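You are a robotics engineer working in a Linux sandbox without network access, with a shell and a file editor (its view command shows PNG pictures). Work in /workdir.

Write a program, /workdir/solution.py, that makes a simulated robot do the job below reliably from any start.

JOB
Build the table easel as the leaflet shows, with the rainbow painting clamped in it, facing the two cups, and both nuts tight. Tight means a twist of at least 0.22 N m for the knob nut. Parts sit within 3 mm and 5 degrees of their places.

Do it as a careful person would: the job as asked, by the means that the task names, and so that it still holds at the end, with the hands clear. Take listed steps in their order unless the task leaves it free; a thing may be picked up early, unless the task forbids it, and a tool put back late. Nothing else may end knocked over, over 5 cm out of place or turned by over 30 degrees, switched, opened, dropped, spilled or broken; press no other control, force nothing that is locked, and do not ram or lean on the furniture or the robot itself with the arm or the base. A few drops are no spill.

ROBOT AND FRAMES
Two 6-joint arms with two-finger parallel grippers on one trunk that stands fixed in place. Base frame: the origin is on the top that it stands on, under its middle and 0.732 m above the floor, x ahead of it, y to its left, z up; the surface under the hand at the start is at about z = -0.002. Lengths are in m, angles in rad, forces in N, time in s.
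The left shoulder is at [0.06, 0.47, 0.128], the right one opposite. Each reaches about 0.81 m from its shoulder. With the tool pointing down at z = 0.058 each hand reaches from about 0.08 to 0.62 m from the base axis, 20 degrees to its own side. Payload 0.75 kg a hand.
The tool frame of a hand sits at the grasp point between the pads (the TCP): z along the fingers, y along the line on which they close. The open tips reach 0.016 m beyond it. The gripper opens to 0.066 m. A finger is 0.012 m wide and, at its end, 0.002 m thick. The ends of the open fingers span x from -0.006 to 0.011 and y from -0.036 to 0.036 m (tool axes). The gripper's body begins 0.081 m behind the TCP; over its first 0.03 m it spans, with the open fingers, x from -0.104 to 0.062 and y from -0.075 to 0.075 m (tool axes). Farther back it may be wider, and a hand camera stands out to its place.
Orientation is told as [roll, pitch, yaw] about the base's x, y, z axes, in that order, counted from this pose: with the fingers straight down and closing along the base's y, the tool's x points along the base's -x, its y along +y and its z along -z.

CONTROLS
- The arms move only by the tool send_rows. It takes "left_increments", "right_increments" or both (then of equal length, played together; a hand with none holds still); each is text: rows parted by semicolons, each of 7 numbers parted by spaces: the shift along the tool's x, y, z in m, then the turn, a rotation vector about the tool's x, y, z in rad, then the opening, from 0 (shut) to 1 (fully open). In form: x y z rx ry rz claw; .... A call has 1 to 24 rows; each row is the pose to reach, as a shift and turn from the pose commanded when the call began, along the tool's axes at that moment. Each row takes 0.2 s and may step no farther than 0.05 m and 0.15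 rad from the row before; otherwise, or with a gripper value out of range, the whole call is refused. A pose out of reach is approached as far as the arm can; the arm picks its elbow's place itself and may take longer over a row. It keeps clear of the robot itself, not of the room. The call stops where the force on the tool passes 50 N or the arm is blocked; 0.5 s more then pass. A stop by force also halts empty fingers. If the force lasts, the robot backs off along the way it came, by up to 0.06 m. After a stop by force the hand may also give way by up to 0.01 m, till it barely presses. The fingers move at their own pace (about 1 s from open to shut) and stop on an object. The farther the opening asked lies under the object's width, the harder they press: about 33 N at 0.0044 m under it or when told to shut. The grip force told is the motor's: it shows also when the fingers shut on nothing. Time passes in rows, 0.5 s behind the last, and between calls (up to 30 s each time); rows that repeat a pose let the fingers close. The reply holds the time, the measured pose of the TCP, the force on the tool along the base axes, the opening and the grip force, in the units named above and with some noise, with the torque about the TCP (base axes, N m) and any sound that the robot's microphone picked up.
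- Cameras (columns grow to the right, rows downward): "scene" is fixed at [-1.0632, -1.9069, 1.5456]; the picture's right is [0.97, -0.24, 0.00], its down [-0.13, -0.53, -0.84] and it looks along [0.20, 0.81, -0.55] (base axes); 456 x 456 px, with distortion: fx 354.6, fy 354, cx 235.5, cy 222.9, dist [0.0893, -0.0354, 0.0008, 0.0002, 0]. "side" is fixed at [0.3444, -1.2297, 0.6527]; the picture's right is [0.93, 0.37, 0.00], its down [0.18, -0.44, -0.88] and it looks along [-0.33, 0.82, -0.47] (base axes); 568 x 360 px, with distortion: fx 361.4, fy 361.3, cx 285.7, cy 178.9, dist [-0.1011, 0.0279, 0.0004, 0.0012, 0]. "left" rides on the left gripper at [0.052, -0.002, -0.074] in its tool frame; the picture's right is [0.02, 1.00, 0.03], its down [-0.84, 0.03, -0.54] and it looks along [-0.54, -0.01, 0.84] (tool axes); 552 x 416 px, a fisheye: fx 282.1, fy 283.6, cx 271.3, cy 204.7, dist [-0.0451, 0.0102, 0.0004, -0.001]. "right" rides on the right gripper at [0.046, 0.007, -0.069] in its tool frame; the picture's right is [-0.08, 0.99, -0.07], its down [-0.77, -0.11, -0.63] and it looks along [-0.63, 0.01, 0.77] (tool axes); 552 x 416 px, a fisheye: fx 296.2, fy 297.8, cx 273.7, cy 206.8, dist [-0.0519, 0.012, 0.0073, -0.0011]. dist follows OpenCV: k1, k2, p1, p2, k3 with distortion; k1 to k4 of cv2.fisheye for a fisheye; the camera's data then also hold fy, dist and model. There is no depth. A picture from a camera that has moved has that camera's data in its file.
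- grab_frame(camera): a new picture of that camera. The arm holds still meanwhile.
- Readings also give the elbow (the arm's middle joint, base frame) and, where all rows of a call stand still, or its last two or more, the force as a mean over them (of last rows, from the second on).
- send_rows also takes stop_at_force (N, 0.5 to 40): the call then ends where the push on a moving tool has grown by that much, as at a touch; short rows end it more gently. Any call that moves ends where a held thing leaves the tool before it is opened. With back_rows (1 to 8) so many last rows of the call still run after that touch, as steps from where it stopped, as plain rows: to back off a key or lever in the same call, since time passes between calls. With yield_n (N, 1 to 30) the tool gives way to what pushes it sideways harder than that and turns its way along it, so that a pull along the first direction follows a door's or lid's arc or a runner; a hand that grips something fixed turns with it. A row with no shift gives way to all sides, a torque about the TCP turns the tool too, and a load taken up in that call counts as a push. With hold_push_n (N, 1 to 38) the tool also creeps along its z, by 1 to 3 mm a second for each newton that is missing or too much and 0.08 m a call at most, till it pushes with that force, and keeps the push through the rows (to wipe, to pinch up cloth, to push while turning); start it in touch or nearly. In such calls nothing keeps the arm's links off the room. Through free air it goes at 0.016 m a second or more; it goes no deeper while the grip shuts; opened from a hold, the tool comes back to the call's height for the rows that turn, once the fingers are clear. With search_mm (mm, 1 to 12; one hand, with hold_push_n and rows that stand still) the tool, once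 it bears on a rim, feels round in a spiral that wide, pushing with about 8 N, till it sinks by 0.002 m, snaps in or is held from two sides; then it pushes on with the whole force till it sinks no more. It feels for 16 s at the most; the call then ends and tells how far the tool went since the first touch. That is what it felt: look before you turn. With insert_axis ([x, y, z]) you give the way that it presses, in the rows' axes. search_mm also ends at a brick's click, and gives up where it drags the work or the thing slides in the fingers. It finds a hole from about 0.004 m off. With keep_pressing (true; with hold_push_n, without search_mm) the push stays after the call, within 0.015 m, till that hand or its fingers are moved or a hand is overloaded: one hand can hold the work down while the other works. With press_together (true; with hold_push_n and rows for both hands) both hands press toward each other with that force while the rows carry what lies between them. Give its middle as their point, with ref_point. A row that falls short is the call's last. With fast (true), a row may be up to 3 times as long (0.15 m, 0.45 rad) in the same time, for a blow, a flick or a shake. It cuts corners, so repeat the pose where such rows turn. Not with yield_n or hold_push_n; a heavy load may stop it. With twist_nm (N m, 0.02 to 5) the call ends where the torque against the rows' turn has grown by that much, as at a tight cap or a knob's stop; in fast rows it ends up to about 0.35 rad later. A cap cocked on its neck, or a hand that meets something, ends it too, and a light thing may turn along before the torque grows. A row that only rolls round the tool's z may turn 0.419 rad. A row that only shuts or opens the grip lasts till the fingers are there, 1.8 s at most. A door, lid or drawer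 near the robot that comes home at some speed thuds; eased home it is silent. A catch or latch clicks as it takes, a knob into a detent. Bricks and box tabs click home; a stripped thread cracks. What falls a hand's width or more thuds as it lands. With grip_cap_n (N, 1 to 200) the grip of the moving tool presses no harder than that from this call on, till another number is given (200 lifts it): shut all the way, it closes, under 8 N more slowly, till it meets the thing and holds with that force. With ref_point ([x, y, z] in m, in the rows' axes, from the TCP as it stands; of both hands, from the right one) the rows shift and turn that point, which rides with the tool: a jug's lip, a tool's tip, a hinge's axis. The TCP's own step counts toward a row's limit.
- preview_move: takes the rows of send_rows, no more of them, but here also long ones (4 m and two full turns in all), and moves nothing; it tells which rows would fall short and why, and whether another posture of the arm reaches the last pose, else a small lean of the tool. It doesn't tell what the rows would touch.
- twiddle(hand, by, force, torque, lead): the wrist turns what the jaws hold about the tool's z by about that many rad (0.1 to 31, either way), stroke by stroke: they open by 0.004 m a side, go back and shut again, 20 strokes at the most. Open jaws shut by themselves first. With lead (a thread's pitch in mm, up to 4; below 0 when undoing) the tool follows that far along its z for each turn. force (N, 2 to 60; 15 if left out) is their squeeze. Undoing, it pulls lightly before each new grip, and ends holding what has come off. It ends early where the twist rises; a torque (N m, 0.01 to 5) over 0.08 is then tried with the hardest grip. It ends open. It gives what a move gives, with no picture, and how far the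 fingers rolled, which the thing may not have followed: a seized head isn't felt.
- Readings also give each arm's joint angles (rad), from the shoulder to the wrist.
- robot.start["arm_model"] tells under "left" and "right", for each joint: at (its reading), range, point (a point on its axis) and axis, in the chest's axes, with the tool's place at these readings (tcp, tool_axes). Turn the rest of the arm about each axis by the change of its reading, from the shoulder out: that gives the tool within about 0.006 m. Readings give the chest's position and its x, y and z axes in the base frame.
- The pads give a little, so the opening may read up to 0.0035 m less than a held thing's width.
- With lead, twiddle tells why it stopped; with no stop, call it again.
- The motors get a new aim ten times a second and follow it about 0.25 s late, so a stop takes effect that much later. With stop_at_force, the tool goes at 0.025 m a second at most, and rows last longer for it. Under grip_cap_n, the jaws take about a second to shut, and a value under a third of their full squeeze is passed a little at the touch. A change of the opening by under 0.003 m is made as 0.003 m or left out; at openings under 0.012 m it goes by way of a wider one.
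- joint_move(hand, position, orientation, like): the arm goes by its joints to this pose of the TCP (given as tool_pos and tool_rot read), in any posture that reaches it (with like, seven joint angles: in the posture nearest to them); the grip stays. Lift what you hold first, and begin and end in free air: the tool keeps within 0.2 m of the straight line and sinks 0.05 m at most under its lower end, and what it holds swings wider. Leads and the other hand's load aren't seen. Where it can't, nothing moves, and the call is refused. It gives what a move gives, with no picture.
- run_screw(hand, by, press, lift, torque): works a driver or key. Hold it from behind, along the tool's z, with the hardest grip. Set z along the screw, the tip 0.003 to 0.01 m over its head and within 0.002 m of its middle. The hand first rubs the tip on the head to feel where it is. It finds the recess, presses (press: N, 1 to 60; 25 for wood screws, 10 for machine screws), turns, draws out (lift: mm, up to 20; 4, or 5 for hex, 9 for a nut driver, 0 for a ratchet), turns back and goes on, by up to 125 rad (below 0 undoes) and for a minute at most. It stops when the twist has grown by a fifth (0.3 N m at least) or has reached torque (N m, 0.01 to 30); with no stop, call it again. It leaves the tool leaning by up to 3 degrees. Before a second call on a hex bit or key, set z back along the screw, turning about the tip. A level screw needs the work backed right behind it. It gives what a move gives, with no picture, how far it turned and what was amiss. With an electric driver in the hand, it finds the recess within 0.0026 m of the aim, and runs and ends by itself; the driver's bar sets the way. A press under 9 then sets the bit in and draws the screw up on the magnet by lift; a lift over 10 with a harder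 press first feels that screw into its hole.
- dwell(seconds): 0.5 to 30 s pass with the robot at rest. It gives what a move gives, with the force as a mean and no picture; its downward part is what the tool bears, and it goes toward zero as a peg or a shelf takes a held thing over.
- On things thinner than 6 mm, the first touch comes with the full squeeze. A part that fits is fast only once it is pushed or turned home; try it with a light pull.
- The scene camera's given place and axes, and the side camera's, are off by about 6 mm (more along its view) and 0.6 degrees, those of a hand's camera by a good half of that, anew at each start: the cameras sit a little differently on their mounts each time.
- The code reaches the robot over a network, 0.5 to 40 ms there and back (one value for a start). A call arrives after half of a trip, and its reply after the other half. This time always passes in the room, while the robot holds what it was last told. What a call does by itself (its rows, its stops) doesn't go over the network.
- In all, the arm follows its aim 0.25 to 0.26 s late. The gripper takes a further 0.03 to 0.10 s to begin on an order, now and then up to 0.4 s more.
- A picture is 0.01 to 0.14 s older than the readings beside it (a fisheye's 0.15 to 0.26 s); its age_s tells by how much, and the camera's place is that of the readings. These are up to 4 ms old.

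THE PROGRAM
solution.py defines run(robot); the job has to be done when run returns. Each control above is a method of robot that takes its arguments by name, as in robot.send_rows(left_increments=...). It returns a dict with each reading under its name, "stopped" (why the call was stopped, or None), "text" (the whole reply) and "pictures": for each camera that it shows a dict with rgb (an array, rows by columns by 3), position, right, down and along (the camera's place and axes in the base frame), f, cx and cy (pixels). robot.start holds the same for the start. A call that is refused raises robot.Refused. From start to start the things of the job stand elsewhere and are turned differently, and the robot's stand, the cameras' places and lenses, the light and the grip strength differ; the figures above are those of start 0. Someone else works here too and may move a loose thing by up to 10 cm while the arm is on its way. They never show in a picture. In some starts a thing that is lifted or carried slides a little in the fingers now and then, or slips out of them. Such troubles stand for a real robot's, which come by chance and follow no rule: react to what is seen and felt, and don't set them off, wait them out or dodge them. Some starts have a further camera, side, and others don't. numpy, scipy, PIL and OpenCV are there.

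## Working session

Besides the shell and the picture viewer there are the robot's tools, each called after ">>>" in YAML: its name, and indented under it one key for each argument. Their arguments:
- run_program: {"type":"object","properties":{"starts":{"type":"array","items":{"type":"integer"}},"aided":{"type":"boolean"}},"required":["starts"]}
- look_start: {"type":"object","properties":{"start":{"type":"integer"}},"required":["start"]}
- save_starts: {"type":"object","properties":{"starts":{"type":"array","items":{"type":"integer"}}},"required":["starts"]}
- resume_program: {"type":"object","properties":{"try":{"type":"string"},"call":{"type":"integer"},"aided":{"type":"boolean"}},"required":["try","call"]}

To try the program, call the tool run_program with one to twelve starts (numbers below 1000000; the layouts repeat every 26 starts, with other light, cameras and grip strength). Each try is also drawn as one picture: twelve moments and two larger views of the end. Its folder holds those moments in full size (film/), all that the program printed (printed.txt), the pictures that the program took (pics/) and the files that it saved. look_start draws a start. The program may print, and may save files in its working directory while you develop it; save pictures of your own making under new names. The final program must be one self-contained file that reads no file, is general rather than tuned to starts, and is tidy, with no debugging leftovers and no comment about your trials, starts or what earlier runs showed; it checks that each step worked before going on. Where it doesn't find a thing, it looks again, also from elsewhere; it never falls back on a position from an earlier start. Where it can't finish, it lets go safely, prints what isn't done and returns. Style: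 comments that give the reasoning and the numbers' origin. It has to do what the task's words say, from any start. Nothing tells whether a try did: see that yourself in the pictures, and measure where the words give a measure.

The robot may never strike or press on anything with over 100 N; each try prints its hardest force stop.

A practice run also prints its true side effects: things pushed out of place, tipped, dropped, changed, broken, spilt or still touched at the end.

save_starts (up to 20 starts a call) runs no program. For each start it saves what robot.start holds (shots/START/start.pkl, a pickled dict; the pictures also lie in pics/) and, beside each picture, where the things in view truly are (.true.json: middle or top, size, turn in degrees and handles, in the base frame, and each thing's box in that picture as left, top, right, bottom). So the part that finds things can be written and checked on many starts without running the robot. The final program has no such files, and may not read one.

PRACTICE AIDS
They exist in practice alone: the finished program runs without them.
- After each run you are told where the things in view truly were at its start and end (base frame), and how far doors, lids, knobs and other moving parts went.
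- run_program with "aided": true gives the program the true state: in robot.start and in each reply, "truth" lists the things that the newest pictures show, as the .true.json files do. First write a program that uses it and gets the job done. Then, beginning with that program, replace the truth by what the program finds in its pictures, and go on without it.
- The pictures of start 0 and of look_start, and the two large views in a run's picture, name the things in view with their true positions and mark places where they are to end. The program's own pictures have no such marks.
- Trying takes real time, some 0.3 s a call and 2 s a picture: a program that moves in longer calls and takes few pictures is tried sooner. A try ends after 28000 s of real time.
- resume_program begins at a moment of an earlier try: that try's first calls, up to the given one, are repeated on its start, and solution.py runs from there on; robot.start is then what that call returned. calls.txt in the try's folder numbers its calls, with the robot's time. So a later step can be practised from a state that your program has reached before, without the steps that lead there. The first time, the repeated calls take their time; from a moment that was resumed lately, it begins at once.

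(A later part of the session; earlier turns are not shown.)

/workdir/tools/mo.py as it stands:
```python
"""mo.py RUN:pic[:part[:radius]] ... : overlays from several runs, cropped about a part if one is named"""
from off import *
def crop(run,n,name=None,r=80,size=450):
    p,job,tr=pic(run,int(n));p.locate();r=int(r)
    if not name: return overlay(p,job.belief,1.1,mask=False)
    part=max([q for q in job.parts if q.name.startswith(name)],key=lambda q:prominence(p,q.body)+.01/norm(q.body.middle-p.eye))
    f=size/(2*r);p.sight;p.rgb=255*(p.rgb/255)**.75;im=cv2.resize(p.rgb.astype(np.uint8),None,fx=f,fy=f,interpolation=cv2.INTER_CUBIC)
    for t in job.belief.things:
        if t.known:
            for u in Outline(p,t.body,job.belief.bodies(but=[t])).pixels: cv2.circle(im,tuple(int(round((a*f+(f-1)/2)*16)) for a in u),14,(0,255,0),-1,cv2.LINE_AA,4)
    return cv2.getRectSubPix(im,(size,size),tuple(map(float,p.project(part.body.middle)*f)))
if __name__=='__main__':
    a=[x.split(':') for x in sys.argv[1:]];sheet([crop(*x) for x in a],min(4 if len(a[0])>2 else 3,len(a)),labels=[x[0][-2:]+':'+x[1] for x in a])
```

```bash
cd /workdir && cat src/h_arm.py
```

```text
# ----------------------------------------------------------------------------
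# Driving an arm
# ----------------------------------------------------------------------------

class Trouble(Exception):
    """A step didn't go as meant."""


OPEN = 66 * MM
# How far each joint comes to rest short of its command, in rad: by friction, and by weight
# (a steady part, and a part per m of lever). Fitted to readings against commands.
FRICTION = np.array([5.5, 9, 8.3, 3, 2.5, 7]) / 1000
DROOP = np.array([[0, -10.5, 16, 0, -2, 0], [0, 63, -13, 117, 102, 0]]) / 1000
STIFFNESS = np.array([55, 260, 230, 80, 40, 10])      # N m a rad, by the same fit


class Arm(ArmModel):
    """All poses and postures given to an Arm are true ones; it works out what to tell the motors."""

    def __init__(self, robot, belief, side):
        super().__init__(belief, robot.start, side)
        self.robot, self.other, self.load, self.opening = robot, None, None, OPEN
        self.lead = np.zeros(6)      # how far each joint's command is ahead of it, to overcome its friction
        self.release = None       # while the fingers are at a part: the opening that frees them
        self.lose_aim()

    def order(self, q):
        return q - self.error(q) - DROOP[0] - DROOP[1] * self.levers(q) + self.lead + self.trim

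    @property
    def sent(self):
        """Where the tool would be if nothing held it back."""
        return self.root @ self.kin.forward(self.wish)

    def lose_aim(self):
        """Rows count from the last commanded pose, which isn't told: after a stop it is about the measured one."""
        self.wish, self.trim = self.posture, np.zeros(6)
        self.aim, self.aim_known = self.kin.forward(self.q), False

    def regain_aim(self):
        if not self.aim_known:
            self.lose_aim()
            self.aim = self.kin.forward(self.order(self.wish))
            self.call("joint_move", hand=self.side, position=self.aim[:3, 3].tolist(), orientation=to_rpy(self.aim),
                      like=self.kin.to_reading(self.order(self.wish)))
            self.aim_known = True

    def call(self, control, **arguments):
        try:
            reply = getattr(self.robot, control)(**arguments)
        except self.robot.Refused as refusal:
            raise Trouble(f"{control} was refused: {refusal}") from None
        stopped = reply["stopped"] or "out of reach" * ("out of reach" in reply["text"])
        for arm in (self, self.other):
            arm.q = arm.kin.from_reading(reply[arm.side + "_joint angles"])
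            arm.width = reply[arm.side + "_width"]
            if stopped and (arm is self or arm.side + "_increments" in arguments):
                arm.lose_aim()
        if self.load and self.width < 2 * MM:
            part, self.load = self.load, None
            part.fall()
            raise Trouble(f"the {part.name} slipped out of the {self.side} hand")
        if stopped and not ("twist_nm" in arguments and ("torque grew" in stopped or "left the tool" in stopped)):
            raise Trouble(f"the {self.side} arm was stopped: {stopped}")
        return reply

    def head_for(self, q, force=0 * Z):
        """The pose to command next, for the arm to get to q and for its tips to bear with that force on what they touch."""
        self.lead, self.wish = np.clip(self.lead + 3 * (q - self.wish), -FRICTION, FRICTION), q
        torques = np.r_[force, np.cross(apply(self.kin.forward(q), TIP), force)] @ self.kin.joint_twists(q)
        return self.kin.forward(self.order(q) + torques / STIFFNESS)

    def pressing(self, path, forces):
        """Rows along a path of tool poses, with a force for each. They have to be sent next."""
        aims = [self.head_for(q, force) for q, force in zip(self.postures(np.array(path))[0], forces)]
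        rows, self.aim = self.rows(aims, self.opening), aims[-1]
        return rows

    def play(self, postures, **options):
        """One row for each posture, or more where a step would be too long for a row."""
        aims = [self.aim]
        for q in postures:
            last, aim = aims[-1], self.head_for(q)
            n = 1 + int(max(norm(gap(last, aim)[:3]) / 0.049, norm(gap(last, aim)[3:]) / 0.148))
            aims += [between(last, aim, (i + 1) / n) for i in range(n)]
        for some in np.array_split(aims[1:], math.ceil(len(aims[1:]) / 21)):
            rows, self.aim = self.rows(some, self.opening), some[-1]
            self.call("send_rows", **rows, **options)

    def rows(self, aims, opening):
        rows, turned = [], np.zeros(3)
        for T in inv(self.aim) @ aims:
            # Past a half turn, the rotation vector has to go on growing instead of flipping.
            turned = min(rotvec(T), rotvec(T) - 2 * math.pi * unit(rotvec(T)), key=lambda vector: norm(vector - turned))
            rows.append(" ".join(f"{value:.6f}" for value in (*T[:3, 3], *turned, opening / OPEN)))
        return {self.side + "_increments": "; ".join(rows)}

    def allowed(self, q, opening):
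        """Will the robot let the hand come here, with 4 mm to spare toward its own foot?"""
        T = self.kin.forward(q - self.error(q))
        if not -0.06 < self.kin.elbow_room(T) < 0:
            return self.kin.elbow_room(T) >= 0
        way = list(self.kin.forward(np.linspace(self.q, q, 9)[1:-1]))
        way += [T, moved(T, 4 * MM * unit(self.kin.shoulder * [1, 1, 0] - T[:3, 3]))]
        return f" {len(way)} (row" not in self.robot.preview_move(**self.rows(way, opening))["text"]      # it lists the short rows

    def follow(self, postures, pace=1.0):
        """Through these postures, easing in and out; a pace of 1 is 0.2 m or 0.65 rad a second."""
        ends = [self.wish, *postures]
        path = np.vstack([np.linspace(a, b, 2 + int(norm(b - a) / 0.01)) for a, b in zip(ends, ends[1:])])
        T = self.kin.forward(path)
        turns = Rotation.from_matrix(T[1:, :3, :3] @ T[:-1, :3, :3].transpose(0, 2, 1)).magnitude()
        rows = np.r_[0, np.cumsum(np.maximum(np.linalg.norm(np.diff(T[:, :3, 3], axis=0), axis=1) / 0.04, turns / 0.13))]
        count = np.arange(int(rows[-1] / pace) + 3)
        share = np.cumsum(np.minimum(np.minimum(count, count[::-1]) + 1, 3))
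        picked = np.array([np.interp(share / share[-1] * rows[-1], rows, joint) for joint in path.T]).T
        # The last row is repeated so that the arm is at rest for a picture, which is 0.26 s old.
        self.play([*picked, picked[-1]])

    def line(self, start, end):
        steps = np.linspace(0, 1, 2 + int(norm(gap(start, end)[:3]) / 0.01 + norm(gap(start, end)[3:]) / 0.1))
        return self.postures(np.array([between(start, end, t) for t in steps]))

    def straight(self, T, pace=0.3):
        postures, margin = self.line(self.sent, T)
        if margin.min() < -0.03 or abs(np.diff(postures, axis=0)).max() > 1:
            raise Trouble(f"the {self.side} arm can't reach that far")
        self.follow(postures, pace)

    def grip(self, opening, **options):
        self.opening = min(opening, OPEN)
        self.play([self.wish] * 2, **options)

    def shut(self, force=200):
        self.grip(0, grip_cap_n=force)

    def roll(self, angle, **options):
        """Turn the last joint alone; such rows may be 0.419 rad long."""
        aims = [self.aim @ turn(a * Z) for a in np.linspace(0, angle, 2 + int(abs(angle) / 0.4))[1:]]
        rows, self.aim, self.wish = self.rows(aims, self.opening), aims[-1], self.wish + angle * np.eye(6)[5]
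        return self.call("send_rows", **rows, **options)

    def miss(self, T, points, way):
        """How far points of the tool are from where T would put them: across a direction, and along it."""
        off = apply(T, points) - apply(self.T, points)
        return np.linalg.norm(off - np.outer(off @ way, way), axis=1).max(), abs(off @ way).max()

    def settle(self, T, way, points, within):
        """Come to rest at T, arriving along a direction, with these points of the tool that near their line.

        Small corrections vanish in the joints' friction. So the same short approach is repeated, in which
        every joint moves, and its end is corrected by what the last one missed.
        """
        for attempt in range(10):
            q = self.postures(T)[0]
            for distance in np.array([15, 20, 26, 34]) * MM:
                back = self.postures(moved(T, -distance * way))[0] - q
                back = np.copysign(np.maximum(abs(back), 0.012 + 2 * FRICTION), back)
                if min((apply(T, points) - apply(self.root @ self.kin.forward(q + back), points)) @ way) > 10 * MM:
                    break
            self.play([(self.wish + q + back) / 2] + [q + back * share for share in (1, 1, 0.55, 0.25, 0.08, 0, 0)])
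            across, along = self.miss(T, points, way)
            if across < within * (1 + 0.1 * attempt) and along < 2 * MM:
                break
            self.trim = self.trim + (q - self.posture) * max(0.5, 0.9 ** (1 + 2 * attempt))
            if gap(T, self.root @ self.kin.forward(q + self.trim))[:3] @ way > 10 * MM:
                self.trim = np.zeros(6)
                self.play([q + back] * 2)
                raise Trouble(f"something is in the {self.side} hand's way")
        LOG("settle", attempt + 1, round(across * 1e3, 1), round(along * 1e3, 1))

    def glide(self, start, way, distance, step, push=5 * MM):
        """Go on along the line from start, correcting sideways after each step. Tells how far along it got.

        The arm is a spring of about 1.5 N a mm. It is blocked where its command leads by push and the last
        5 mm of that have hardly moved it: friction alone makes it trail, but not stand.
        """
        sent, trace = gap(start, self.sent)[:3] @ way, []
        while True:
            gone = gap(start, self.T)[:3] @ way
            trace.append((sent, gone))
            stands = len(trace) > 1 and gone - np.interp(sent - 5 * MM, *zip(*trace)) < 1.5 * MM
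            if gone > distance - 0.6 * MM or sent - gone > (push if stands else push + 5 * MM):
                return gone
            self.trim = self.trim + 0.5 * (self.postures(moved(start, way * gone))[0] - self.posture)
            more = np.clip(distance - gone, 1.5 * MM, step if sent - gone < 3 * MM else 2 * MM)
            rows = sent + more * np.linspace(0, 1, 2 + int(more / (3 * MM)))[1:]
            self.play(self.postures(np.array([moved(start, way * row) for row in rows]))[0])
            sent += more
            LOG("  glide", round(sent * 1e3, 1), (gap(start, self.T) * 1e3).round(1), DEV['reply'][self.side + '_contact_force'], level=2)

    def picture(self):
        data = self.robot.grab_frame(camera=self.side)["pictures"][self.side]
        centres, radii = self.other.balls(self.other.posture, self.other.width)
        return Picture(data, self, (centres[0], radii)).locate()

    def above(self, inward, reach=0.25, height=0.29, tilt=0, roll=0):
        """A posture with the hand high and pointing down, turned so many degrees toward the other arm."""
        R = rot(-np.sign(self.kin.shoulder[1]) * inward * DEG * Z)
        T = pose(R @ rot(-tilt * DEG * Y) @ TOOL_DOWN @ rot(roll * DEG * Z), self.kin.shoulder * [1, 1, 0] + R @ [reach, 0, height])
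        return self.kin.solve(T)[0]
```

```bash
cd /workdir && cat src/k_look.py
```

```text
# ----------------------------------------------------------------------------
# Moving about and looking
# ----------------------------------------------------------------------------

PAIRS = ("upright", "nut", "cup", "peg")
AT_REST = ((0.1, 0.05), (3, 3))       # mm and degrees by which a part may have moved: hardly, or by a nudge
PARKED = -20       # degrees: turned outward, an arm is out of the other's way
# Inward turn, reach, height, tilt and roll of the first pictures: a near ring and a far one. The hands
# stay as high as they start, and roll so that the fingers don't hide the same things each time.
SURVEY = ([(inward, 0.2, 0.28, -20, roll) for inward, roll in ((-35, 0), (10, 20), (50, -20), (92, 0))]
          + [(inward, 0.33, 0.29, -3, roll) for inward, roll in ((80, 20), (55, -20), (28, 20), (0, -20), (-28, 0))])


class Bench:
    """The robot at its table, and all that it knows of what lies there."""

    def __init__(self, robot):
        self.belief, self.ground, self.random = Belief(), Ground(), np.random.default_rng(0)
        self.arms = [Arm(robot, self.belief, side) for side in ("left", "right")]
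        self.arms[1].other, self.arms[0].other = self.arms
        self.parts = [Part(self.belief, kind) for kind in KINDS.values() for _ in range(1 + (kind.name in PAIRS))]
        self.base = self.parts[0]
        self.belief.fixed = [Body(shape, shift(*arm.kin.shoulder[:2])) for arm in self.arms for shape in (ARM_PLATE, ARM_COLUMN)]
        self.belief.fixed += [Body(MAST, np.eye(4)), Body(WALL, np.eye(4))]

    def try_to_go(self, arm, posture):
        arm.regain_aim()
        for margin in (20 * MM, 12 * MM, 5 * MM):
            path = Space(arm, self.ground).path(arm.posture, posture, margin, self.random)
            if path:
                arm.trim = np.zeros(6)
                arm.follow(path, 0.7 if arm.load else 1)
                return True
        return False

    def go(self, arm, posture):
        if not self.try_to_go(arm, posture):
            raise Trouble(f"the {arm.side} arm finds no clear way")

    def park(self, arm):
        if travel(arm.posture, arm.above(PARKED)) > 0.1:
            self.go(arm, arm.above(PARKED))

    def view(self, points, distance, arms=None, **wishes):
        """A picture of these points, taken by the nearer free hand that can get at them; None if neither can."""
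        free = arms or [arm for arm in self.arms if not arm.load]
        for farther, arm in itertools.product((1, 1.3, 1.7, 2.3), sorted(free, key=lambda a: norm(points.mean(0) - a.kin.shoulder))):
            space = Space(arm, self.ground, other_arm=bool(arm.other.load))
            for posture in space.viewpoints(points, farther * distance, self.random, **wishes)[:1]:
                if not arm.other.load:
                    self.park(arm.other)
                if self.try_to_go(arm, posture):
                    if arm.opening < OPEN:
                        arm.grip(OPEN)
                    return arm.picture()
        LOG("no view")
        return None

    def track(self, picture, part, slack=AT_REST):
        """Fit a part where it is thought to be; failing that, allow for ever more movement (mm, degrees).

        Tells how well it fits, or None if the picture shows too little of it.
        """
        before, best = self.belief.save(), (0, None)
        for i, (mm, degrees) in enumerate(slack):
            part.may_have_moved(mm, degrees)
            fit = Fit(picture, part)
            if fit.count < 12 and i == 0:
                return None
            # The least movement that explains the picture is the likeliest. Gloss and shade can spoil the colours.
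            quality = fit.quality and fit.quality * (0.4 + 0.6 * fit.colour_match()) - 0.04 * i - 0.1 * max(0, norm(fit.x) - 4)
            LOG("  fit", part.name, mm, fit.count, round(quality, 2), round(norm(fit.x), 1), level=2)
            if quality > best[0]:
                fit.accept()
                best = quality, self.belief.save()
            self.belief.restore(before)
            if quality > 0.8:
                break
        if best[0] > 0.5:
            self.belief.restore(best[1])
        return best[0]

    def review(self, picture, but=()):
        """Fit the parts nearby: they tell where the camera is. A loose one that is missing is sought round its place."""
        for part in self.parts:
            if part.known and not part.tumbled and part not in (*but, picture.arm.other.load) and prominence(picture, part.body) > 0.5:
                quality = self.track(picture, part, AT_REST[:1 if part.seat else 2])
                if quality is not None and quality < 0.35 and part.parent is None and prominence(picture, part.body) > 2:
                    middle = part.body.middle[:2]
                    part.missed = not self.detect(part, [picture], middle - 0.13, middle + 0.13, 0.66)
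                    LOG("missing", part.name, round(quality, 2), part.missed, (part.body.middle[:2] - middle) * 1e3)

    def unsettle(self):
        """After the easel has been touched, its parts may be anywhere within their play."""
        self.base.may_have_moved(1, 0.7)
        for part in self.parts:
            if part.seat and part.parent is part.seat:
                part.seat.expect(max(part.seat.offset()[0], 0) if part.seat.thread or not part.seat.checked else 0)

    def detect(self, part, pictures, low=BENCH[0], high=BENCH[1], least=0.56, charted=None):
        chart = Chart(pictures[:charted], np.maximum(low, BENCH[0]), np.minimum(high, BENCH[1]))
        rests = part.kind.rests + part.kind.odd if part.tumbled else part.rests
        candidates = [c for rest in rests for c in chart.candidates(rest, self.belief.size, 3 + 6 // len(rests))]
        return choose(part, sorted(candidates, key=lambda c: -c[0]), pictures, least=least)

    def survey(self):
        """Find everything, and learn the arms' errors from seeing the same parts in many postures."""
        for arm in self.arms:
            self.park(arm)
        pictures = []
        for arm in self.arms:
            for place in SURVEY:
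                self.go(arm, arm.above(*place))
                pictures.append(arm.picture())
            learn_camera(arm, pictures[-len(SURVEY):])
        # Till the errors are known the pictures disagree by centimetres, so the base is sought in each alone.
        rest, unlearnt = self.base.kind.rests[0], self.belief.cov.copy()
        candidates = [c for picture in pictures for c in Chart([picture], *BENCH, 6 * MM).candidates(rest, 1, 2)]
        if not choose(self.base, sorted(candidates, key=lambda c: -c[0])[:8], pictures, mm=30):
            raise Trouble("the base is nowhere to be seen")
        # That first step was too large for a linear filter: keep where it led, but learn the certainty anew.
        self.belief.cov = unlearnt
        rest.put(self.base, self.base.T, 30, 8)
        examine(self.base, pictures, 10)
        self.belief.fixed += find_leaflets(pictures)
        for part in self.parts[1:]:
            self.detect(part, pictures)
        self.ground.update(pictures, self.belief.bodies())
        for arm in self.arms:
            eyes = []
            for _ in range(4):
                picture = self.view(self.base.body.world(BASE.sparse), 0.22, [arm], unlike=eyes)
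                if picture:
                    self.review(picture)
                    eyes.append(picture.eye)

    def close_up(self, part, elevation=(45, 85), **wishes):
        picture = self.view(part.body.world(part.shape.sparse), 0.1 + part.shape.radius, elevation=elevation, **wishes)
        if picture:
            self.review(picture, but=[part])
        return picture

    def inspect(self, part):
        """Look at a loose part from close by. If it has fallen, has been moved or was never found, search for it."""
        part.missed, middle = False, part.body.middle
        picture = part.known and not part.tumbled and self.close_up(part)
        if picture:
            # From afar a part's two ends can be mixed up, so other poses get their chance too.
            quality = self.track(picture, part) or 0
            if self.detect(part, [picture], middle[:2] - 0.06, middle[:2] + 0.06, max(0.6, quality + 0.02)) or quality > 0.6:
                return
            LOG("lost", part.name, quality)
        self.search(part)

    def search(self, part):
        """Look round where the part was last, then all over the table."""
        places = [np.array([x, y, 0]) for y in np.linspace(-0.56, 0.56, 6) for x in (0.13, 0.35, 0.57)]
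        last = part.body.middle * [1, 1, 0]
        places = [last] * 3 * part.known + sorted(places, key=lambda place: norm(place - last))
        part.tumbled, pictures = True, []
        for place in places:
            patch = place + 0.1 * np.array([[x, y, 0.2] for x in (-1, 0, 1) for y in (-1, 0, 1)])
            picture = self.view(patch, 0.24, elevation=(50, 88), unlike=[p.eye for p in pictures[-2:]])
            if picture:
                pictures = pictures[-2:] + [picture]
                self.review(picture)
                if self.detect(part, pictures, place[:2] - 0.25, place[:2] + 0.25) and self.identify(part):
                    return self.ground.update(pictures, self.belief.bodies())
        raise Trouble(f"a {part.name} is nowhere to be seen")

    def identify(self, part):
        """From above, a part looks much the same on several of its sides. Views from lower down tell them apart."""
        pictures, middle = [], part.body.middle[:2]
        for elevation in ((50, 85), (20, 45), (20, 45)):
            pictures += filter(None, [self.close_up(part, elevation, unlike=[picture.eye for picture in pictures])])
        part.tumbled = not self.detect(part, pictures, middle - 0.05, middle + 0.05, 0.58, charted=1)
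        LOG("identified", part.name, not part.tumbled, part.body.middle * 1e3, part.T[2, :3], TR(part.name))
        return not part.tumbled
```

```bash
cd /workdir && cat tools/res; cat exp/j8.py; cat exp/one.py; cat exp/j1.py; cat tools/hooks.py; cat tools/lq
```

```text
#!/bin/bash
# res "RUN:CALL RUN:CALL ..." [exp] : build a dev program that resumes from whichever of these checkpoints matches the joints
echo -n "RESUME=[" > /workdir/tmp/resume.py
for x in $1; do d=$(ls -d /workdir/runs/${x%:*}* | head -1); f=$(printf "%s/st/c%04d.pkl" $d ${x#*:}); ls $f >/dev/null; echo -n "'$f'," >> /workdir/tmp/resume.py; done
echo "]" >> /workdir/tmp/resume.py
python3 /workdir/tools/build.py dev /workdir/tools/hooks.py /workdir/tmp/resume.py ${2:-/workdir/exp/j1.py}
def run(robot):
    job=begin(robot)
    try:
        if not RESUME: job.plan=job.plan[:3]
        last=job.plan[-1:];job.plan=job.plan[:-1];job.work();job.plan=last
        try: MARK('stand');job.raise_painting()
        except Trouble as t: print(t)
        mark('end');print(DEV['calls'],TR('paint'))
    except Exception: LOG(traceback.format_exc()[-500:],level=0)
    flush_pic()
def run(robot):
    job=begin(robot)
    try:
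        rest=job.plan[1:];job.plan=job.plan[:1];job.setbacks=0
        job.work();job.plan+=rest;mark('end');print([n for n,_ in job.plan][:1],DEV['calls'])
    except Exception: LOG(traceback.format_exc()[-700:],level=0)
    flush_pic()
def run(robot):
    job=begin(robot)
    try:
        job.work();mark('end');print([n for n,_ in job.plan][:1],DEV['calls'])
    except Exception: LOG(traceback.format_exc()[-500:],level=0)
    flush_pic()
# ---- development hooks (not part of the final program)
import resource,pickle,os,sys,time,traceback,io
np.set_printoptions(precision=2,suppress=True,linewidth=200)
DEV=dict(calls=0,pic=0,t0=time.time(),log=None,truth={},pending=None,clock=0)
def LOG(*a,level=1):
    if DEV['log'] is None: DEV['log']=open('log.txt','w')
    print('%d|%4d'%(level,DEV['calls']),*a,file=DEV['log'],flush=True)
    if level==0: print(*a)
class Proxy:
    def __init__(s,r): s.r=r;s.start=r.start;s.Refused=r.Refused
    def __getattr__(s,n):
        def f(**k):
            DEV['calls']+=1;o=getattr(s.r,n)(**k);DEV['reply']=o if 'left_width' in o else DEV.get('reply');DEV['clock']=o.get('clock',DEV['clock'])
            if n=='grab_frame': DEV['truth']=o.get('truth') or []
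            elif n!='preview_move':
                x=[l for l in o['text'].split('\n') if 'joints allow' not in l and not l.startswith(('left_','right_','chest','clock','truth','stops so far')) and l.strip()]
                if x: LOG('SAID',n,x,o['stopped'])
            return o
        return f
def _globals():
    G={id(v):k for k,v in globals().items() if isinstance(v,Shape)};G.update({id(v):'KINDS[%r]'%k for k,v in KINDS.items()});return G
def snapshot(obj,path):
    G=_globals()
    class P(pickle.Pickler):
        def persistent_id(s,o):
            if isinstance(o,Proxy): return 'DEV["robot"]'
            if isinstance(o,type) and globals().get(o.__name__) is o: return o.__name__
            return G.get(id(o))
    P(open(path,'wb')).dump(obj)
def unsnap(path):
    class U(pickle.Unpickler):
        def persistent_load(s,k): return eval(k)
    return U(open(path,'rb')).load()
def flush_pic():
    """Save the last picture with the state after it was used."""
    if DEV['pending']:
        n,p,tr=DEV['pending'];DEV['pending']=None;job=DEV['job'];rgb,g=p.rgb,job.ground
        p=copy.copy(p);p.rgb,job.ground=rgb.astype(np.uint8),None
        for k in('sight','tones','ink','edges'): vars(p).pop(k,None)
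        snapshot((p,job,tr),'st/p%03d.pkl'%n);job.ground=g
_pic,_call=Arm.picture,Arm.call
def picture(s):
    flush_pic();p=_pic(s);DEV['pic']+=1;LOG('PIC',DEV['pic'],s.side);DEV['pending']=(DEV['pic'],p,DEV['truth']);return p
def call(s,*a,**k): flush_pic();return _call(s,*a,**k)
Arm.picture,Arm.call=picture,call
def mark(name):
    job=DEV['job'];flush_pic();job.ground.chart.pictures=[]
    snapshot((job,DEV['calls'],DEV['pic']),'st/c%04d.pkl'%DEV['calls']);LOG('MARK',name,'real',round(time.time()-DEV['t0']),'cpu',round(time.process_time()),'clock',DEV['clock'],'rss',resource.getrusage(0).ru_maxrss//1024)
def begin(robot):
    os.makedirs('st',exist_ok=True);DEV['robot']=Proxy(robot);DEV['reply']=robot.start
    if RESUME and robot.start.get('clock',1)>0: DEV['job'],DEV['calls'],DEV['pic']=min(map(unsnap,RESUME),key=lambda s:sum(norm(a.q-a.kin.from_reading(robot.start[a.side+'_joint angles'])) for a in s[0].arms))
    else: DEV['job']=Job(DEV['robot'])
    return DEV['job']
RESUME=None
MARK=mark
NAMES={'base':'easel base','peg':'ledge peg','painting':'rainbow painting','nut':'knob nut','cup':'steel cup'}
def TRUE(seat):
    """True offset (easel axes, mm) of the seat's part from its place, and its tilt, where the truth shows it."""
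    for t in DEV['truth']:
        if t['name']=='easel base': DEV['base']=t
    b=DEV.get('base');c=[t for t in DEV['truth'] if t['name']==NAMES.get(seat.kind.name,seat.kind.name)]
    if not b or not c: return ''
    s=b['size'][0]/.2;R=rot(b['yaw']*DEG*Z);o=[((np.array(t['centre'])-b['centre'])@R+BASE.middle*s-apply(seat.local,seat.kind.shape.middle)*s)*1e3 for t in c]
    k=np.argmin([norm(v) for v in o]);return 'TRUE %s tilt %s'%(o[k].round(1),c[k].get('tilt'))

# Tries run side by side in little memory: one at a time does the survey's large computation.
import fcntl,ctypes
_choose,_view=choose,Bench.view
def choose(thing,c,pictures,**k):
    if len(pictures)>10 and not DEV.get('lock'): DEV['lock']=open('/workdir/tmp/lock%d'%(os.getpid()%2),'w');fcntl.flock(DEV['lock'],fcntl.LOCK_EX)
    return _choose(thing,c,pictures,**k)
def view(s,*a,**k):
    if DEV.get('lock'):
        flush_pic()
        for p in s.ground.chart.pictures: vars(p).clear()
        Picture.likeness.cache_clear();Picture.edge_distance.cache_clear();DEV.pop('lock').close()
    ctypes.CDLL('libc.so.6').malloc_trim(0);return _view(s,*a,**k)
Bench.view=view

def TR(name): return [(t['centre'],t['yaw'],t.get('tilt')) for t in DEV['reply'].get('truth') or [] if name in t['name']]
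#!/bin/bash
# lq RUN from to [level] : compact log without pictures/settles
/workdir/tools/lg "$@" | grep -vE "PIC|settle|insert miss|MARK" | sed -E 's/([0-9]\.[0-9]{2})[0-9]+/\1/g; s/  +/ /g' | cut -c1-160
```

```bash
cd /workdir && cat src/i_space.py
```

```text
# ----------------------------------------------------------------------------
# Keeping clear of things
# ----------------------------------------------------------------------------

# The robot's own fixed parts and the wall behind the table, measured in the pictures (mm).
ARM_PLATE = Shape([box((-115, 105), 105, (0, 3)), rod(0, [(0, 103), (9, 103)], sides=12)], step=1)
ARM_COLUMN = Shape([rod(0, [(0, 80), (165, 70)], sides=12)], step=1)
MAST = Shape([rod(0, [(0, 58), (135, 45)], sides=12), rod((-10, 0, 0), [(135, 35), (900, 35)], sides=12),
              box((-600, -20), 60, (0, 900))], step=1)      # the robot lets no hand pass behind it
WALL = Shape([box((790, 900), 1000, (0, 900))], step=1)
BOARD_TOP = 20 * MM       # the boards and stands that the parts come on are no higher


class Space:
    """What one arm has to keep clear of, as things stand now."""

    FAR = 0.04       # greater distances aren't worked out

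    def __init__(self, arm, ground, but=(), other_arm=True):
        self.arm, self.ground = arm, ground
        self.bodies = arm.belief.bodies(but=[arm.load, *but])
        self.other = arm.other.balls(arm.other.posture, arm.other.width) if other_arm else None
        self.load = np.zeros((0, 3))
        if arm.load and arm.load not in but:
            self.load = apply(arm.load.value, arm.load.shape.sparse * arm.belief.size)

    def clearance(self, postures, width=None, reaching_in=False):
        """The least gap for each posture. Fingers that reach in for a part may come down beside or over its board."""
        centres, radii = self.arm.balls(postures, self.arm.width if width is None else width)
        T = self.arm.root @ self.arm.kin.forward(np.atleast_2d(postures))
        centres = np.concatenate([self.load @ T[:, :3, :3].transpose(0, 2, 1) + T[:, None, :3, 3], centres], 1)
        radii = np.r_[np.zeros(len(self.load)), radii]
        small = len(self.load) + 2 * len(FINGER_BALLS)
        radii[small:] += 3 * MM       # the hand's body and the links are known less well than the fingers
        gaps = np.hypot(np.maximum(centres[..., 2] - BOARD_TOP, 0), self.ground.chart.read(self.ground.clutter, centres))
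        if reaching_in:
            gaps[:, :small] = 1
        gaps = np.minimum(gaps, centres[..., 2])
        for body in self.bodies:
            local = body.local(centres)
            near = np.maximum(body.shape.low - local, local - body.shape.high).max(2) < radii + self.FAR
            if body.shape is ARM_COLUMN:
                near[:, -8:] = False       # the upper arm is joined to it
            if near.any():
                gaps[near] = np.minimum(gaps[near], body.shape.distance(local[near]) * body.size)
        if self.other:
            apart = cdist(centres.reshape(-1, 3), self.other[0][0]) - self.other[1] - 10 * MM
            gaps = np.minimum(gaps, apart.min(1).reshape(gaps.shape))
        gaps = np.minimum((gaps - radii).min(1), self.FAR)
        return gaps if reaching_in else np.minimum(gaps, 20 * MM + self.arm.kin.elbow_room(T) / 4)

    def path(self, start, end, margin, random):
        """Postures that lead from start to end, or None: two trees of clear moves are grown till they meet."""
        at_ends = self.clearance([start, end]) - 1 * MM

        def toward(a, b):
            """The farthest posture to which the straight way from a to b is clear."""
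            postures = np.linspace(a, b, 2 + int(travel(a, b) / 0.008))
            # Near ends that are tight, the margin may build up gradually.
            need = np.minimum(at_ends[0] + 0.1 * travel(start, postures), at_ends[1] + 0.1 * travel(end, postures))
            for k in range(0, len(postures), 30):
                blocked = self.clearance(postures[k:k + 30]) < np.minimum(need[k:k + 30], margin)
                if blocked.any():
                    return postures[int(0.8 * (k + blocked.argmax()))]
            return b

        if toward(start, end) is end:
            return [end]
        # The trees grow toward postures above the straight way, and toward any near its ends.
        n, kin = 400, self.arm.kin
        raised = kin.forward(start + np.clip(random.uniform(-0.5, 1.5, (n, 1)), 0, 1) * (end - start))
        inward = unit((kin.shoulder - raised[:, :3, 3]) * [1, 1, 0])
        raised[:, :3, 3] += random.uniform(0, 0.3, (n, 1)) * Z + random.uniform(0, 0.2, (n, 1)) * inward
        near = kin.forward(random.choice([start, end], n) + random.normal(size=(n, 6)) * random.uniform(0.03, 0.5, (n, 1)))
        goals, reach = kin.solve(np.stack([raised, near], 1).reshape(-1, 4, 4), self.arm.offset.value)
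        trees = [[[start]], [[end]]]      # each branch is the whole way from its root
        for i, goal in enumerate(goals[reach > 0.05]):
            ways = [None, None]
            for side in (i % 2, 1 - i % 2):
                branch = trees[side][travel(np.array([way[-1] for way in trees[side]]), goal).argmin()]
                goal = toward(branch[-1], goal)
                ways[side] = branch + [goal]
                if travel(branch[-1], goal) < 0.015:
                    break
                trees[side].append(ways[side])
            if all(ways) and ways[0][-1] is ways[1][-1]:
                corners, direct = ways[0] + ways[1][-2::-1], [0]
                while direct[-1] < len(corners) - 1:
                    ahead = range(len(corners) - 1, direct[-1] + 1, -1)
                    direct.append(next((k for k in ahead if toward(corners[direct[-1]], corners[k]) is corners[k]), direct[-1] + 1))
                return [corners[k] for k in direct[1:]]
        return None

    def viewpoints(self, points, distance, random, elevation=(25, 85), unlike=(), side=np.zeros(3)):
        """Postures from which the hand's camera sees these points, best first.

        unlike lists eyes to differ from, and side is a direction to look from.
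        """
        arm, target, n = self.arm, points.mean(0), 4000
        up, round_ = random.uniform(*elevation, n) * DEG, random.uniform(-math.pi, math.pi, n)
        back = np.c_[np.cos(up) * np.cos(round_), np.cos(up) * np.sin(round_), np.sin(up)]
        far = distance * random.uniform(1, 1.6, n)
        right = unit(np.cross(back, random.normal(size=(n, 3))))
        camera = np.tile(np.eye(4), (n, 1, 1))
        camera[:, :3] = np.stack([right, np.cross(right, back), -back, target + far[:, None] * back], 2)
        # The fingers fill the picture's middle; the open view lies 17 degrees off it.
        postures, margin = arm.postures(camera @ turn(-17 * DEG * X) @ inv(arm.mount))
        cost = far / distance + 0.5 * travel(arm.posture, postures) - 3 * back @ side
        for eye in unlike:
            cost += (back @ unit(eye - target)) ** 4
        k = np.flatnonzero(margin > 0.08)
        k = k[np.argsort(cost[k])[:500]]
        k = k[self.clearance(postures[k], OPEN) > 20 * MM][:40] if len(k) else k
        for i in k:
            eye = camera[i, :3, 3]
            rays, depth = unit(points - eye), np.linalg.norm(points - eye, axis=1)
            seen = cast(self.bodies, eye, rays)[0] > depth - 4 * MM
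            if self.other:
                to = self.other[0][0] - eye
                along = np.clip(rays @ to.T, 0, depth[:, None])
                seen &= (np.linalg.norm(to - along[..., None] * rays[:, None], axis=2) > self.other[1] + 2 * MM).all(1)
            cost[i] -= 4 * seen.mean()
        return postures[k[np.argsort(cost[k])]]


def travel(a, b):
    """Roughly how far the hand's parts go between two postures: each joint's turn times its lever in m."""
    return np.linalg.norm((b - a) * [0.5, 0.5, 0.4, 0.2, 0.25, 0.13], axis=-1)
```

```bash
cd /workdir && for r in 055_start10 055_start124 055_start8 055_start112 055_start114 055_start20 055_start119; do echo == $r; grep -E "SAID" runs/$r/log.txt | grep -i "out of reach" | cut -c1-420 | head -4; done
```

```text
== 055_start10
1|1168 SAID send_rows ["left hand out of reach, approached as far as the arm can: row 9 (row 9: the arm would meet the robot's body; short by 0.004 m and 0.105 rad)"] None
1|1196 SAID send_rows ["left hand out of reach, approached as far as the arm can: row 2 (row 2: the arm would meet the robot's body; short by 0.004 m and 0.0 rad)"] None
1|1225 SAID send_rows ["left hand out of reach, approached as far as the arm can: row 2 (row 2: the arm would meet the robot's body; short by 0.006 m and 0.0 rad)"] None
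== 055_start124
1|1318 SAID send_rows ["left hand out of reach, approached as far as the arm can: row 7 (row 7: the arm would meet the robot's body; short by 0.003 m and 0.0 rad)"] None
1|3436 SAID send_rows ['right hand out of reach, approached as far as the arm can: row 3 (row 3: joint 5 at its end (1 is at the shoulder); short by 0.019 m and 0.087 rad)', 'hardest press of base, trunk or arm so far: 48 N'] None
1|3441 SAID send_rows ["right hand out of reach, approached as far as the arm can: row 3 (row 3: the arm would meet the robot's body; short by 0.004 m and 0.087 rad)", 'hardest press of base, trunk or arm so far: 48 N'] None
== 055_start8
== 055_start112
== 055_start114
== 055_start20
== 055_start119
```

```bash
cd /workdir && cat src/b_kin.py; cat tools/lg
```

```text
# ----------------------------------------------------------------------------
# Kinematics
# ----------------------------------------------------------------------------

class Kinematics:
    """Closed-form model of one arm, measured off robot.start["arm_model"].

    Angles q are the six true joints, all counted as on the right arm (the left
    is its mirror image): waist, shoulder, elbow, forearm roll, wrist pitch, roll.
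    """

    JOINTS = [0, 1, 3, 4, 5, 6]          # the third of the seven readings is rigid

    def __init__(self, model, chest):
        point, axis = np.array(model["point"]), np.array(model["axis"])
        mirror = np.sign(axis[0, 2])
        self.sign = np.array([mirror, 1, 1, mirror, 1, mirror])
        self.shoulder = point[1] + chest
        upper, fore = point[3] - point[1], point[5] - point[3]
        self.upper, self.fore = norm(upper), norm(fore)
        self.hand = norm(model["tcp"] - point[5])
        self.low, self.high = np.array(model["range"])[self.JOINTS].T
        q = self.from_reading(model["at"])
        out = np.array([math.cos(q[0]), math.sin(q[0]), 0])
        self.bend = math.atan2(upper @ out, upper[2]) - q[1]    # the upper arm is cranked

    def from_reading(self, angles):
        return np.array(angles)[self.JOINTS] * self.sign

    def to_reading(self, q):
        return np.insert(q * self.sign, 2, 0.0).tolist()

    def chain(self, q):
        """Tool pose, elbow, wrist and the six axes, for one posture or a stack of them."""
        def about(axis, angle):
            return rots(np.multiply.outer(angle, axis))

        q = np.asarray(q).T
        waist = about(Z, q[0])
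        elbow = self.shoulder + waist @ about(Y, q[1] + self.bend) @ Z * self.upper
        fore = waist @ about(Y, q[1] + q[2])
        wrist = elbow + fore @ Z * self.fore
        rolled = fore @ about(Z, q[3])
        R = rolled @ about(Y, q[4]) @ about(Z, q[5])
        T = np.zeros(R.shape[:-2] + (4, 4))
        T[..., :3, :3], T[..., :3, 3], T[..., 3, 3] = R, wrist + R @ Z * self.hand, 1
        return T, elbow, wrist, [waist @ Z, waist @ Y, waist @ Y, fore @ Z, rolled @ Y, R @ Z]

    def forward(self, q):
        return self.chain(q)[0]

    def joint_twists(self, q):
        """6 x 6: what a small turn of each joint does, as a twist about the origin."""
        _, elbow, wrist, axes = self.chain(q)
        points = [self.shoulder, self.shoulder, elbow, wrist, wrist, wrist]
        return np.c_[np.cross(points, axes), axes].T

    def elbow_room(self, T):
        """Below zero where the robot may refuse to bring the hand this near to its own foot (mapped with preview_move)."""
        return np.linalg.norm(T[..., :3, 3] - 0.08 * T[..., :3, 2] - self.shoulder + 0.09 * Z, axis=-1) - 0.215

    def solve(self, T, offset=0.0):
        """Joint angles (elbow up, wrist bent forward) for one pose or a stack of them, and the margin in rad
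        to the nearest limit; the margin is below zero out of reach. The limits shift with the joints' offset."""
        R = T[..., :3, :3]
        w = T[..., :3, 3] - self.hand * R[..., 2] - self.shoulder
        waist = np.arctan2(w[..., 1], w[..., 0])
        out = np.hypot(w[..., 0], w[..., 1])
        cosine = (out ** 2 + w[..., 2] ** 2 - self.upper ** 2 - self.fore ** 2) / (2 * self.upper * self.fore)
        fold = np.arccos(np.clip(cosine, -1, 0.98))       # stretched right out, the elbow could flip over
        lean = np.arctan2(out, w[..., 2]) - np.arctan2(self.fore * np.sin(fold), self.upper + self.fore * np.cos(fold))
        cw, sw, cf, sf = np.cos(waist), np.sin(waist), np.cos(lean + fold), np.sin(lean + fold)
        fore = np.stack([np.stack([cw * cf, sw * cf, -sf], -1), np.stack([-sw, cw, 0 * sw], -1),
                         np.stack([cw * sf, sw * sf, cf], -1)], -2)
        W = fore @ R
        q = np.stack([waist, lean - self.bend, fold + self.bend, np.arctan2(W[..., 1, 2], W[..., 0, 2]),
                      np.arccos(np.clip(W[..., 2, 2], -1, 1)), np.arctan2(W[..., 2, 1], -W[..., 2, 0])], -1)
        margin = np.minimum(q - offset - self.low, self.high + offset - q).min(-1)
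        # With the arm or the wrist nearly straight, small moves need large joint turns: limits too.
        margin = np.minimum(margin, (q[..., 4] - 0.15) / 2)
        return q, np.minimum(margin, np.where(cosine < 0.98, (fold - 0.15) / 2, 2.5 * (0.99 - cosine)))
#!/bin/bash
# lg RUN from_call [to_call] [level]
d=$(ls -d /workdir/runs/$1* | tail -1)
awk -F'|' -v a=${2:-0} -v b=${3:-99999} -v l=${4:-1} '{n=$2+0} ($1+0<=l && n>=a && n<=b && $1 ~ /^[0-9]$/) {print substr($0,3,230)}' $d/log.txt
```

```bash
cd /workdir && tools/lq 055_start10 1120 1240 | cut -c1-150; echo; tools/lq 055_start124 1300 1330 | cut -c1-150
```

```text
1126 stand up left [ 1. -0. -0.] [-0.02 -0.71 -0.71 0.27 0.24 0.02]
1139 tip [ 0. -1. -8.] [-3. 3. 1.] [([0.17, 0.15, 0.02], -81.0, 119)]
1148 missing upright 0 True [0. 0.]
1148 missing upright 0 True [0. 0.]
1148 missing nut 0.02 True [0. 0.]
1148 missing peg 0.01 True [0. 0.]
1148 missing peg 0.0 True [0. 0.]
1150 missing upright 0.0 True [0. 0.]
1150 missing upright 0 False [-48.14 -41.62]
1150 missing nut 0 False [-55. -18.7]
1150 missing peg 0.02 True [0. 0.]
1153 missing upright 0.02 False [-69.3 -6.12]
1155 missing peg 0.25 True [0. 0.]
1155 identified painting True [182.11 152.18 6.58] [-0. 1. 0.] [([0.18, 0.15, 0.00], -81.0, 90)]
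1155 fetch painting direct inf by table inf here inf finish 0.12
1165 stand up left [1. 0. 0.] [-0.04 -0.6 -0.8 0.14 0.22 0.02]
1168 SAID send_rows ["left hand out of reach, approached as far as the arm can: row 9 (row 9: the arm would meet the robot's body; short by 0.00 m and
1168 TROUBLE the left arm was stopped: out of reach
1172 missing peg 0.0 False [-56.22 72.59]
1178 identified painting True [181.99 152.67 6.94] [0. 1. 0.] [([0.18, 0.15, 0.00], -81.0, 90)]
1180 fetch painting direct inf by table inf here inf finish 0.12
1190 stand up left [1. 0. 0.] [-0.04 -0.6 -0.8 0.14 0.22 0.02]
1196 SAID send_rows ["left hand out of reach, approached as far as the arm can: row 2 (row 2: the arm would meet the robot's body; short by 0.00 m and
1196 TROUBLE the left arm was stopped: out of reach
1200 missing upright 0.09 True [0. 0.]
1206 missing upright 0.27 True [0. 0.]
1206 identified painting True [181.73 152.76 6.97] [0.01 1. 0. ] [([0.18, 0.15, 0.00], -81.0, 90)]
1208 missing upright 0.31 True [0. 0.]
1208 fetch painting direct inf by table inf here inf finish 0.11
1220 stand up left [1. 0. 0.] [-0.04 -0.6 -0.8 0.14 0.22 0.02]
1225 SAID send_rows ["left hand out of reach, approached as far as the arm can: row 2 (row 2: the arm would meet the robot's body; short by 0.00 m and
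1225 TROUBLE the left arm was stopped: out of reach

1312 stand up left [ 0. 0. -1.] [-0.29 -0.53 -0.8 0.2 0.27 0.02]
1318 SAID send_rows ["left hand out of reach, approached as far as the arm can: row 7 (row 7: the arm would meet the robot's body; short by 0.00 m and
1318 TROUBLE the left arm was stopped: out of reach
1328 identified painting True [232.2 192.43 8.39] [-0. 1. 0.01] [([0.23, 0.19, 0.00], 162.0, 90)]
1330 fetch painting direct inf by table inf here inf finish 0.11
```

```bash
cd /workdir && tools/lg 055_start20 605 665 2 | grep -v " fit " | cut -c1-160
```

```text
 605   glide 3.1 [-0.1  0.1  0.8 -7.7 -0.6  2. ] [0.7, 2.5, 5.1]
 606   glide 5.0 [ -0.1   0.1   1.2 -13.7  -1.3   2.2] [-0.8, 1.5, 6.0]
 606 short [ 1.38  1.77 13.92]
 612 PIC 125 right
 612 look_at upright 0.88 [0.26 0.11 0.71] TRUE [-0.4  0.4 -0.3] tilt 0
 612 MARK upright real 941 cpu 219 clock 1080.1 rss 681
 617 PIC 126 left
 617 upright cand 0.71 [367. 394.  12.] 78 0.46
 617 upright cand 0.68 [364. 389.  24.] 78 0.68
 617 upright cand 0.68 [363. 384.  24.] -103 0.91
 617 upright cand 0.68 [366. 387.  12.] -103 0.85
 617 upright cand 0.61 [347. 429.   7.] 171 0.4
 617 upright cand 0.59 [362. 402.   7.] 171 0.45
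 617 upright cand 0.57 [358. 414.  12.] -100 0.11
 617 upright cand 0.56 [371. 417.  24.] -100 0.55
 617 upright cand 0.56 [363. 384.   7.] -12 0.57
 617 upright cand 0.54 [341. 397.   7.] -10 0.49
 617 upright cand 0.54 [357. 369.   7.] 171 0.43
 617 upright cand 0.53 [372. 419.  12.] 81 0.69
 617 upright cand 0.51 [323. 406.  24.] 55 0.16
 617 upright cand 0.51 [359. 349.  12.] 81 0.52
 617 upright cand 0.5 [359. 357.  24.] 81 0.56
 619 PIC 127 left
 621 PIC 128 left
 623 PIC 129 left
 623 upright cand 0.34 [348. 429.   7.] -10 0.37
 623 upright cand 0.3 [356. 342.  23.] 78 0.27
 623 upright cand 0.3 [355. 334.  12.] -100 0.48
 623 upright cand 0.3 [354. 344.  12.] 76 0.43
 623 upright cand 0.29 [375. 427.  23.] -103 0.46
 623 upright cand 0.29 [354. 339.   7.] 171 0.38
 623 upright cand 0.29 [355. 339.  23.] -103 0.47
 623 upright cand 0.29 [375. 429.  12.] -103 0.37
 623 upright cand 0.28 [376. 434.  23.] 78 0.59
 623 upright cand 0.28 [374. 432.  12.] 78 0.64
 623 upright cand 0.28 [333. 334.   7.] -10 0.45
 623 upright cand 0.27 [371. 437.   7.] 169 0.46
 623 upright cand 0.27 [360. 364.  12.] -103 0.47
 623 upright cand 0.27 [360. 364.  23.] -103 0.73
 623 upright cand 0.27 [324. 429.   7.] 10 0.13
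 623 identified upright True [365.82 385.52  11.36] [ 1.   -0.02 -0.01] [([0.253, -0.072, 0.128], -91.0, 0), ([0.363, 0.388, 0.007], 79.0, 90), ([0.306, 0.404, 
 623 fetch upright direct 0.8863292107436556 by table 4.933050505783252 here 0.40482334235284156 finish 0.11471754224531974
 623 take left upright [  0.   0. 135.] [-0.97  0.   -0.26] [ 0.26 -0.   -0.97]
 627 PIC 130 left
 629 settle 2 0.5 0.3
 630 PIC 131 left
 631   glide 8.1 [ 0.4  1.1 -8.7  2.2  2.3 -2. ] [0.3, -0.3, 2.2]
 632   glide 16.1 [  1.1   2.1 -16.3  -1.1  -0.5   2.3] [1.2, -1.5, 2.8]
 633   glide 24.1 [  1.5   3.1 -24.    0.7  -1.9   1.8] [0.3, -0.5, 5.4]
 634   glide 29.8 [  3.8   3.  -23.8   0.3 -13.3   0.3] [-0.9, -1.2, 17.4]
 634 gone [  2.74  -0.81   5.89   0.3  -13.31   0.26] width 26.3
 634 TROUBLE the fingers didn't close on the upright
 640 PIC 132 right
 640 base cand 0.26 [190.  39.  18.] -19 0.1
 640 base cand 0.25 [178.  37.  18.] 152 0.11
 640 base cand 0.24 [251.  32.  18.] 96 0.13
 640 base cand 0.24 [178. -61.  18.] 68 0.07
 640 base cand 0.24 [255.  22.  18.] -129 0.18
 640 base cand 0.23 [218.  35.  18.] 142 0.11
 640 base cand 0.23 [295. -66.  18.] -45 0.08
 640 base cand 0.23 [275. -45.  18.] 154 0.08
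 640 base cand 0.23 [217.  34.  18.] -26 0.08
 640 MARK upright real 985 cpu 227 clock 1136.5 rss 681
 644 PIC 133 left
 644 upright cand 0.78 [365. 386.  12.] -103 0.88
 644 upright cand 0.72 [362. 386.  24.] -103 0.89
 644 upright cand 0.68 [365. 383.   7.] -12 0.59
 644 upright cand 0.66 [371. 413.  12.] 78 0.79
 644 upright cand 0.64 [371. 423.  24.] 78 0.8
 644 upright cand 0.58 [343. 398.   7.] 171 0.89
 644 upright cand 0.57 [368. 413.   7.] 169 0.44
 644 upright cand 0.56 [359. 398.  24.] 73 0.37
 644 upright cand 0.55 [337. 366.   7.] -10 0.66
 644 upright cand 0.54 [375. 443.  24.] -103 0.47
 644 upright cand 0.54 [377. 446.  12.] -103 0.46
 644 upright cand 0.53 [356. 356.  24.] 78 0.27
 644 upright cand 0.53 [353. 386.  12.] 76 0.33
 644 upright cand 0.52 [312. 371.   7.] -12 0.21
 644 upright cand 0.51 [321. 411.  12.] 78 0.31
 646 PIC 134 left
 648 PIC 135 left
 650 PIC 136 left
 650 upright cand 0.34 [355. 349.   7.] 166 0.26
 650 upright cand 0.31 [364. 384.  12.] -103 0.84
 650 upright cand 0.31 [358. 352.  12.] 78 0.35
 650 upright cand 0.31 [349. 439.   7.] -10 0.26
 650 upright cand 0.31 [377. 439.   7.] -12 0.18
 650 upright cand 0.31 [355. 352.  24.] 78 0.27
 650 upright cand 0.3 [362. 384.  24.] -103 0.82
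 650 upright cand 0.3 [374. 439.  24.] -103 0.19
 650 upright cand 0.3 [352. 344.  24.] -103 0.46
 650 upright cand 0.3 [357. 349.   7.] -12 0.48
 650 upright cand 0.3 [377. 439.  12.] -103 0.24
 650 upright cand 0.3 [296. 349.  12.] 48 0.23
 650 upright cand 0.29 [359. 349.  12.] -100 0.52
 650 upright cand 0.29 [378. 439.   7.] 166 0.23
 650 upright cand 0.28 [375. 447.  24.] 78 0.53
 650 identified upright True [365.94 386.6   10.63] [ 1.   -0.01 -0.  ] [([0.253, -0.072, 0.128], -91.0, 0), ([0.363, 0.388, 0.007], 79.0, 90), ([0.308, 0.405, 
 650 fetch upright direct 0.8522814194490524 by table 5.017118241678292 here 0.5673466634551705 finish 0.11468054190768115
 650 take left upright [  0.   0. 115.] [-0.97  0.   -0.26] [ 0.26 -0.   -0.97]
 653 PIC 137 left
 656 settle 3 0.9 0.3
 657 PIC 138 left
 658   glide 8.0 [ 0.3  0.4 -8.7  1.1 -0.8  4.4] [1.1, -0.7, 2.5]
 659   glide 16.0 [  0.8   2.5 -15.5   1.7   1.9   5. ] [1.5, -1.8, 1.7]
 660   glide 24.0 [  0.2   3.1 -24.1   3.    1.4   0.6] [0.9, -0.2, 3.5]
 661   glide 29.7 [  3.6   3.4 -24.1  -1.1 -12.2  -3.8] [-0.3, -2.0, 15.5]
 661 gone [  2.67  -0.39   5.61  -1.09 -12.23  -3.81] width 26.3
 661 TROUBLE the fingers didn't close on the upright
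```

```bash
cd /workdir && tools/lq 055_start114 930 1200 | grep -E "take|gone|TROUBLE|fetch" | cut -c1-140; tools/lg 055_start114 935 947 2 | grep -E "glide|PIC"; tools/py tools/mo.py 055_start20:126:upright:200 055_start20:131:upright:200
```

```text
 934 gone [-0.34 0.48 -2.05 1.08 1.85 -3.47] width 13.9
 947 fetch peg direct 0.81 by table 5.05 here 0.33 finish 0.27
 947 take right peg [ 6.26 0. -13. ] [-0.87 0. 0.5 ] [-0.5 0. -0.87]
 964 gone [-0.72 2.21 3.96 11.56 -2.49 5.94] width 27.3
 964 TROUBLE the fingers didn't close on the peg
 979 fetch peg direct 0.97 by table 5.23 here 0.66 finish 0.27
 979 take right peg [ 6.26 0. -13. ] [-0.87 0. 0.5 ] [-0.5 0. -0.87]
 994 gone [ 0.18 2.44 4.33 11.75 -3.34 -0.44] width 27.1
 994 TROUBLE the fingers didn't close on the peg
1005 fetch peg direct 1.11 by table 5.14 here 0.28 finish 0.27
1005 take right peg [ 6.26 0. -13. ] [-0.87 0. 0.5 ] [0.5 0. 0.87]
1021 gone [-0.48 2.11 0.49 8.51 6.51 0.87] width 13.7
1075 fetch peg direct 1.41 by table 5.67 here 0.80 finish 0.25
1075 take left peg [ 5.51 0. -13. ] [-0.97 0. 0.26] [0.26 0. 0.97]
1085 gone [ 1.4 -1.12 3.49 -1.68 -4.24 5.55] width 26.9
1085 TROUBLE the fingers didn't close on the peg
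1103 fetch peg direct 0.86 by table 5.07 here 0.60 finish 0.25
1103 take left peg [ 5.51 0. -13. ] [-0.97 0. 0.26] [0.26 0. 0.97]
1113 gone [-0.15 -0.91 3.75 -3.36 -3.7 -1.86] width 26.7
1113 TROUBLE the fingers didn't close on the peg
1128 fetch peg direct 1.27 by table 5.63 here 0.68 finish 0.25
1128 take left peg [ 5.51 0. -13. ] [-0.97 0. 0.26] [0.26 0. 0.97]
1140 gone [-0.51 -0.9 3.45 -6.99 1.75 -5.55] width 26.7
1140 TROUBLE the fingers didn't close on the peg
1175 fetch peg direct 1.81 by table 6.32 here 1.05 finish 0.25
1175 take left peg [ 5.51 0. -13. ] [-0.97 0. 0.26] [0.26 0. 0.97]
1185 gone [-0.7 -0.49 3.63 -3.51 0.7 -5.53] width 26.7
1185 TROUBLE the fingers didn't close on the peg
 936 PIC 143 left
 939 PIC 144 left
 941   glide 4.0 [ 0.3 -0.3 -1.9  4.1  0.2 -5.3] [0.7, -0.9, 8.2]
 942   glide 8.0 [ 0.2 -2.1 -1.8 -4.8 -1.1 -6. ] [0.9, 2.7, 17.0]
 947 PIC 145 left
```

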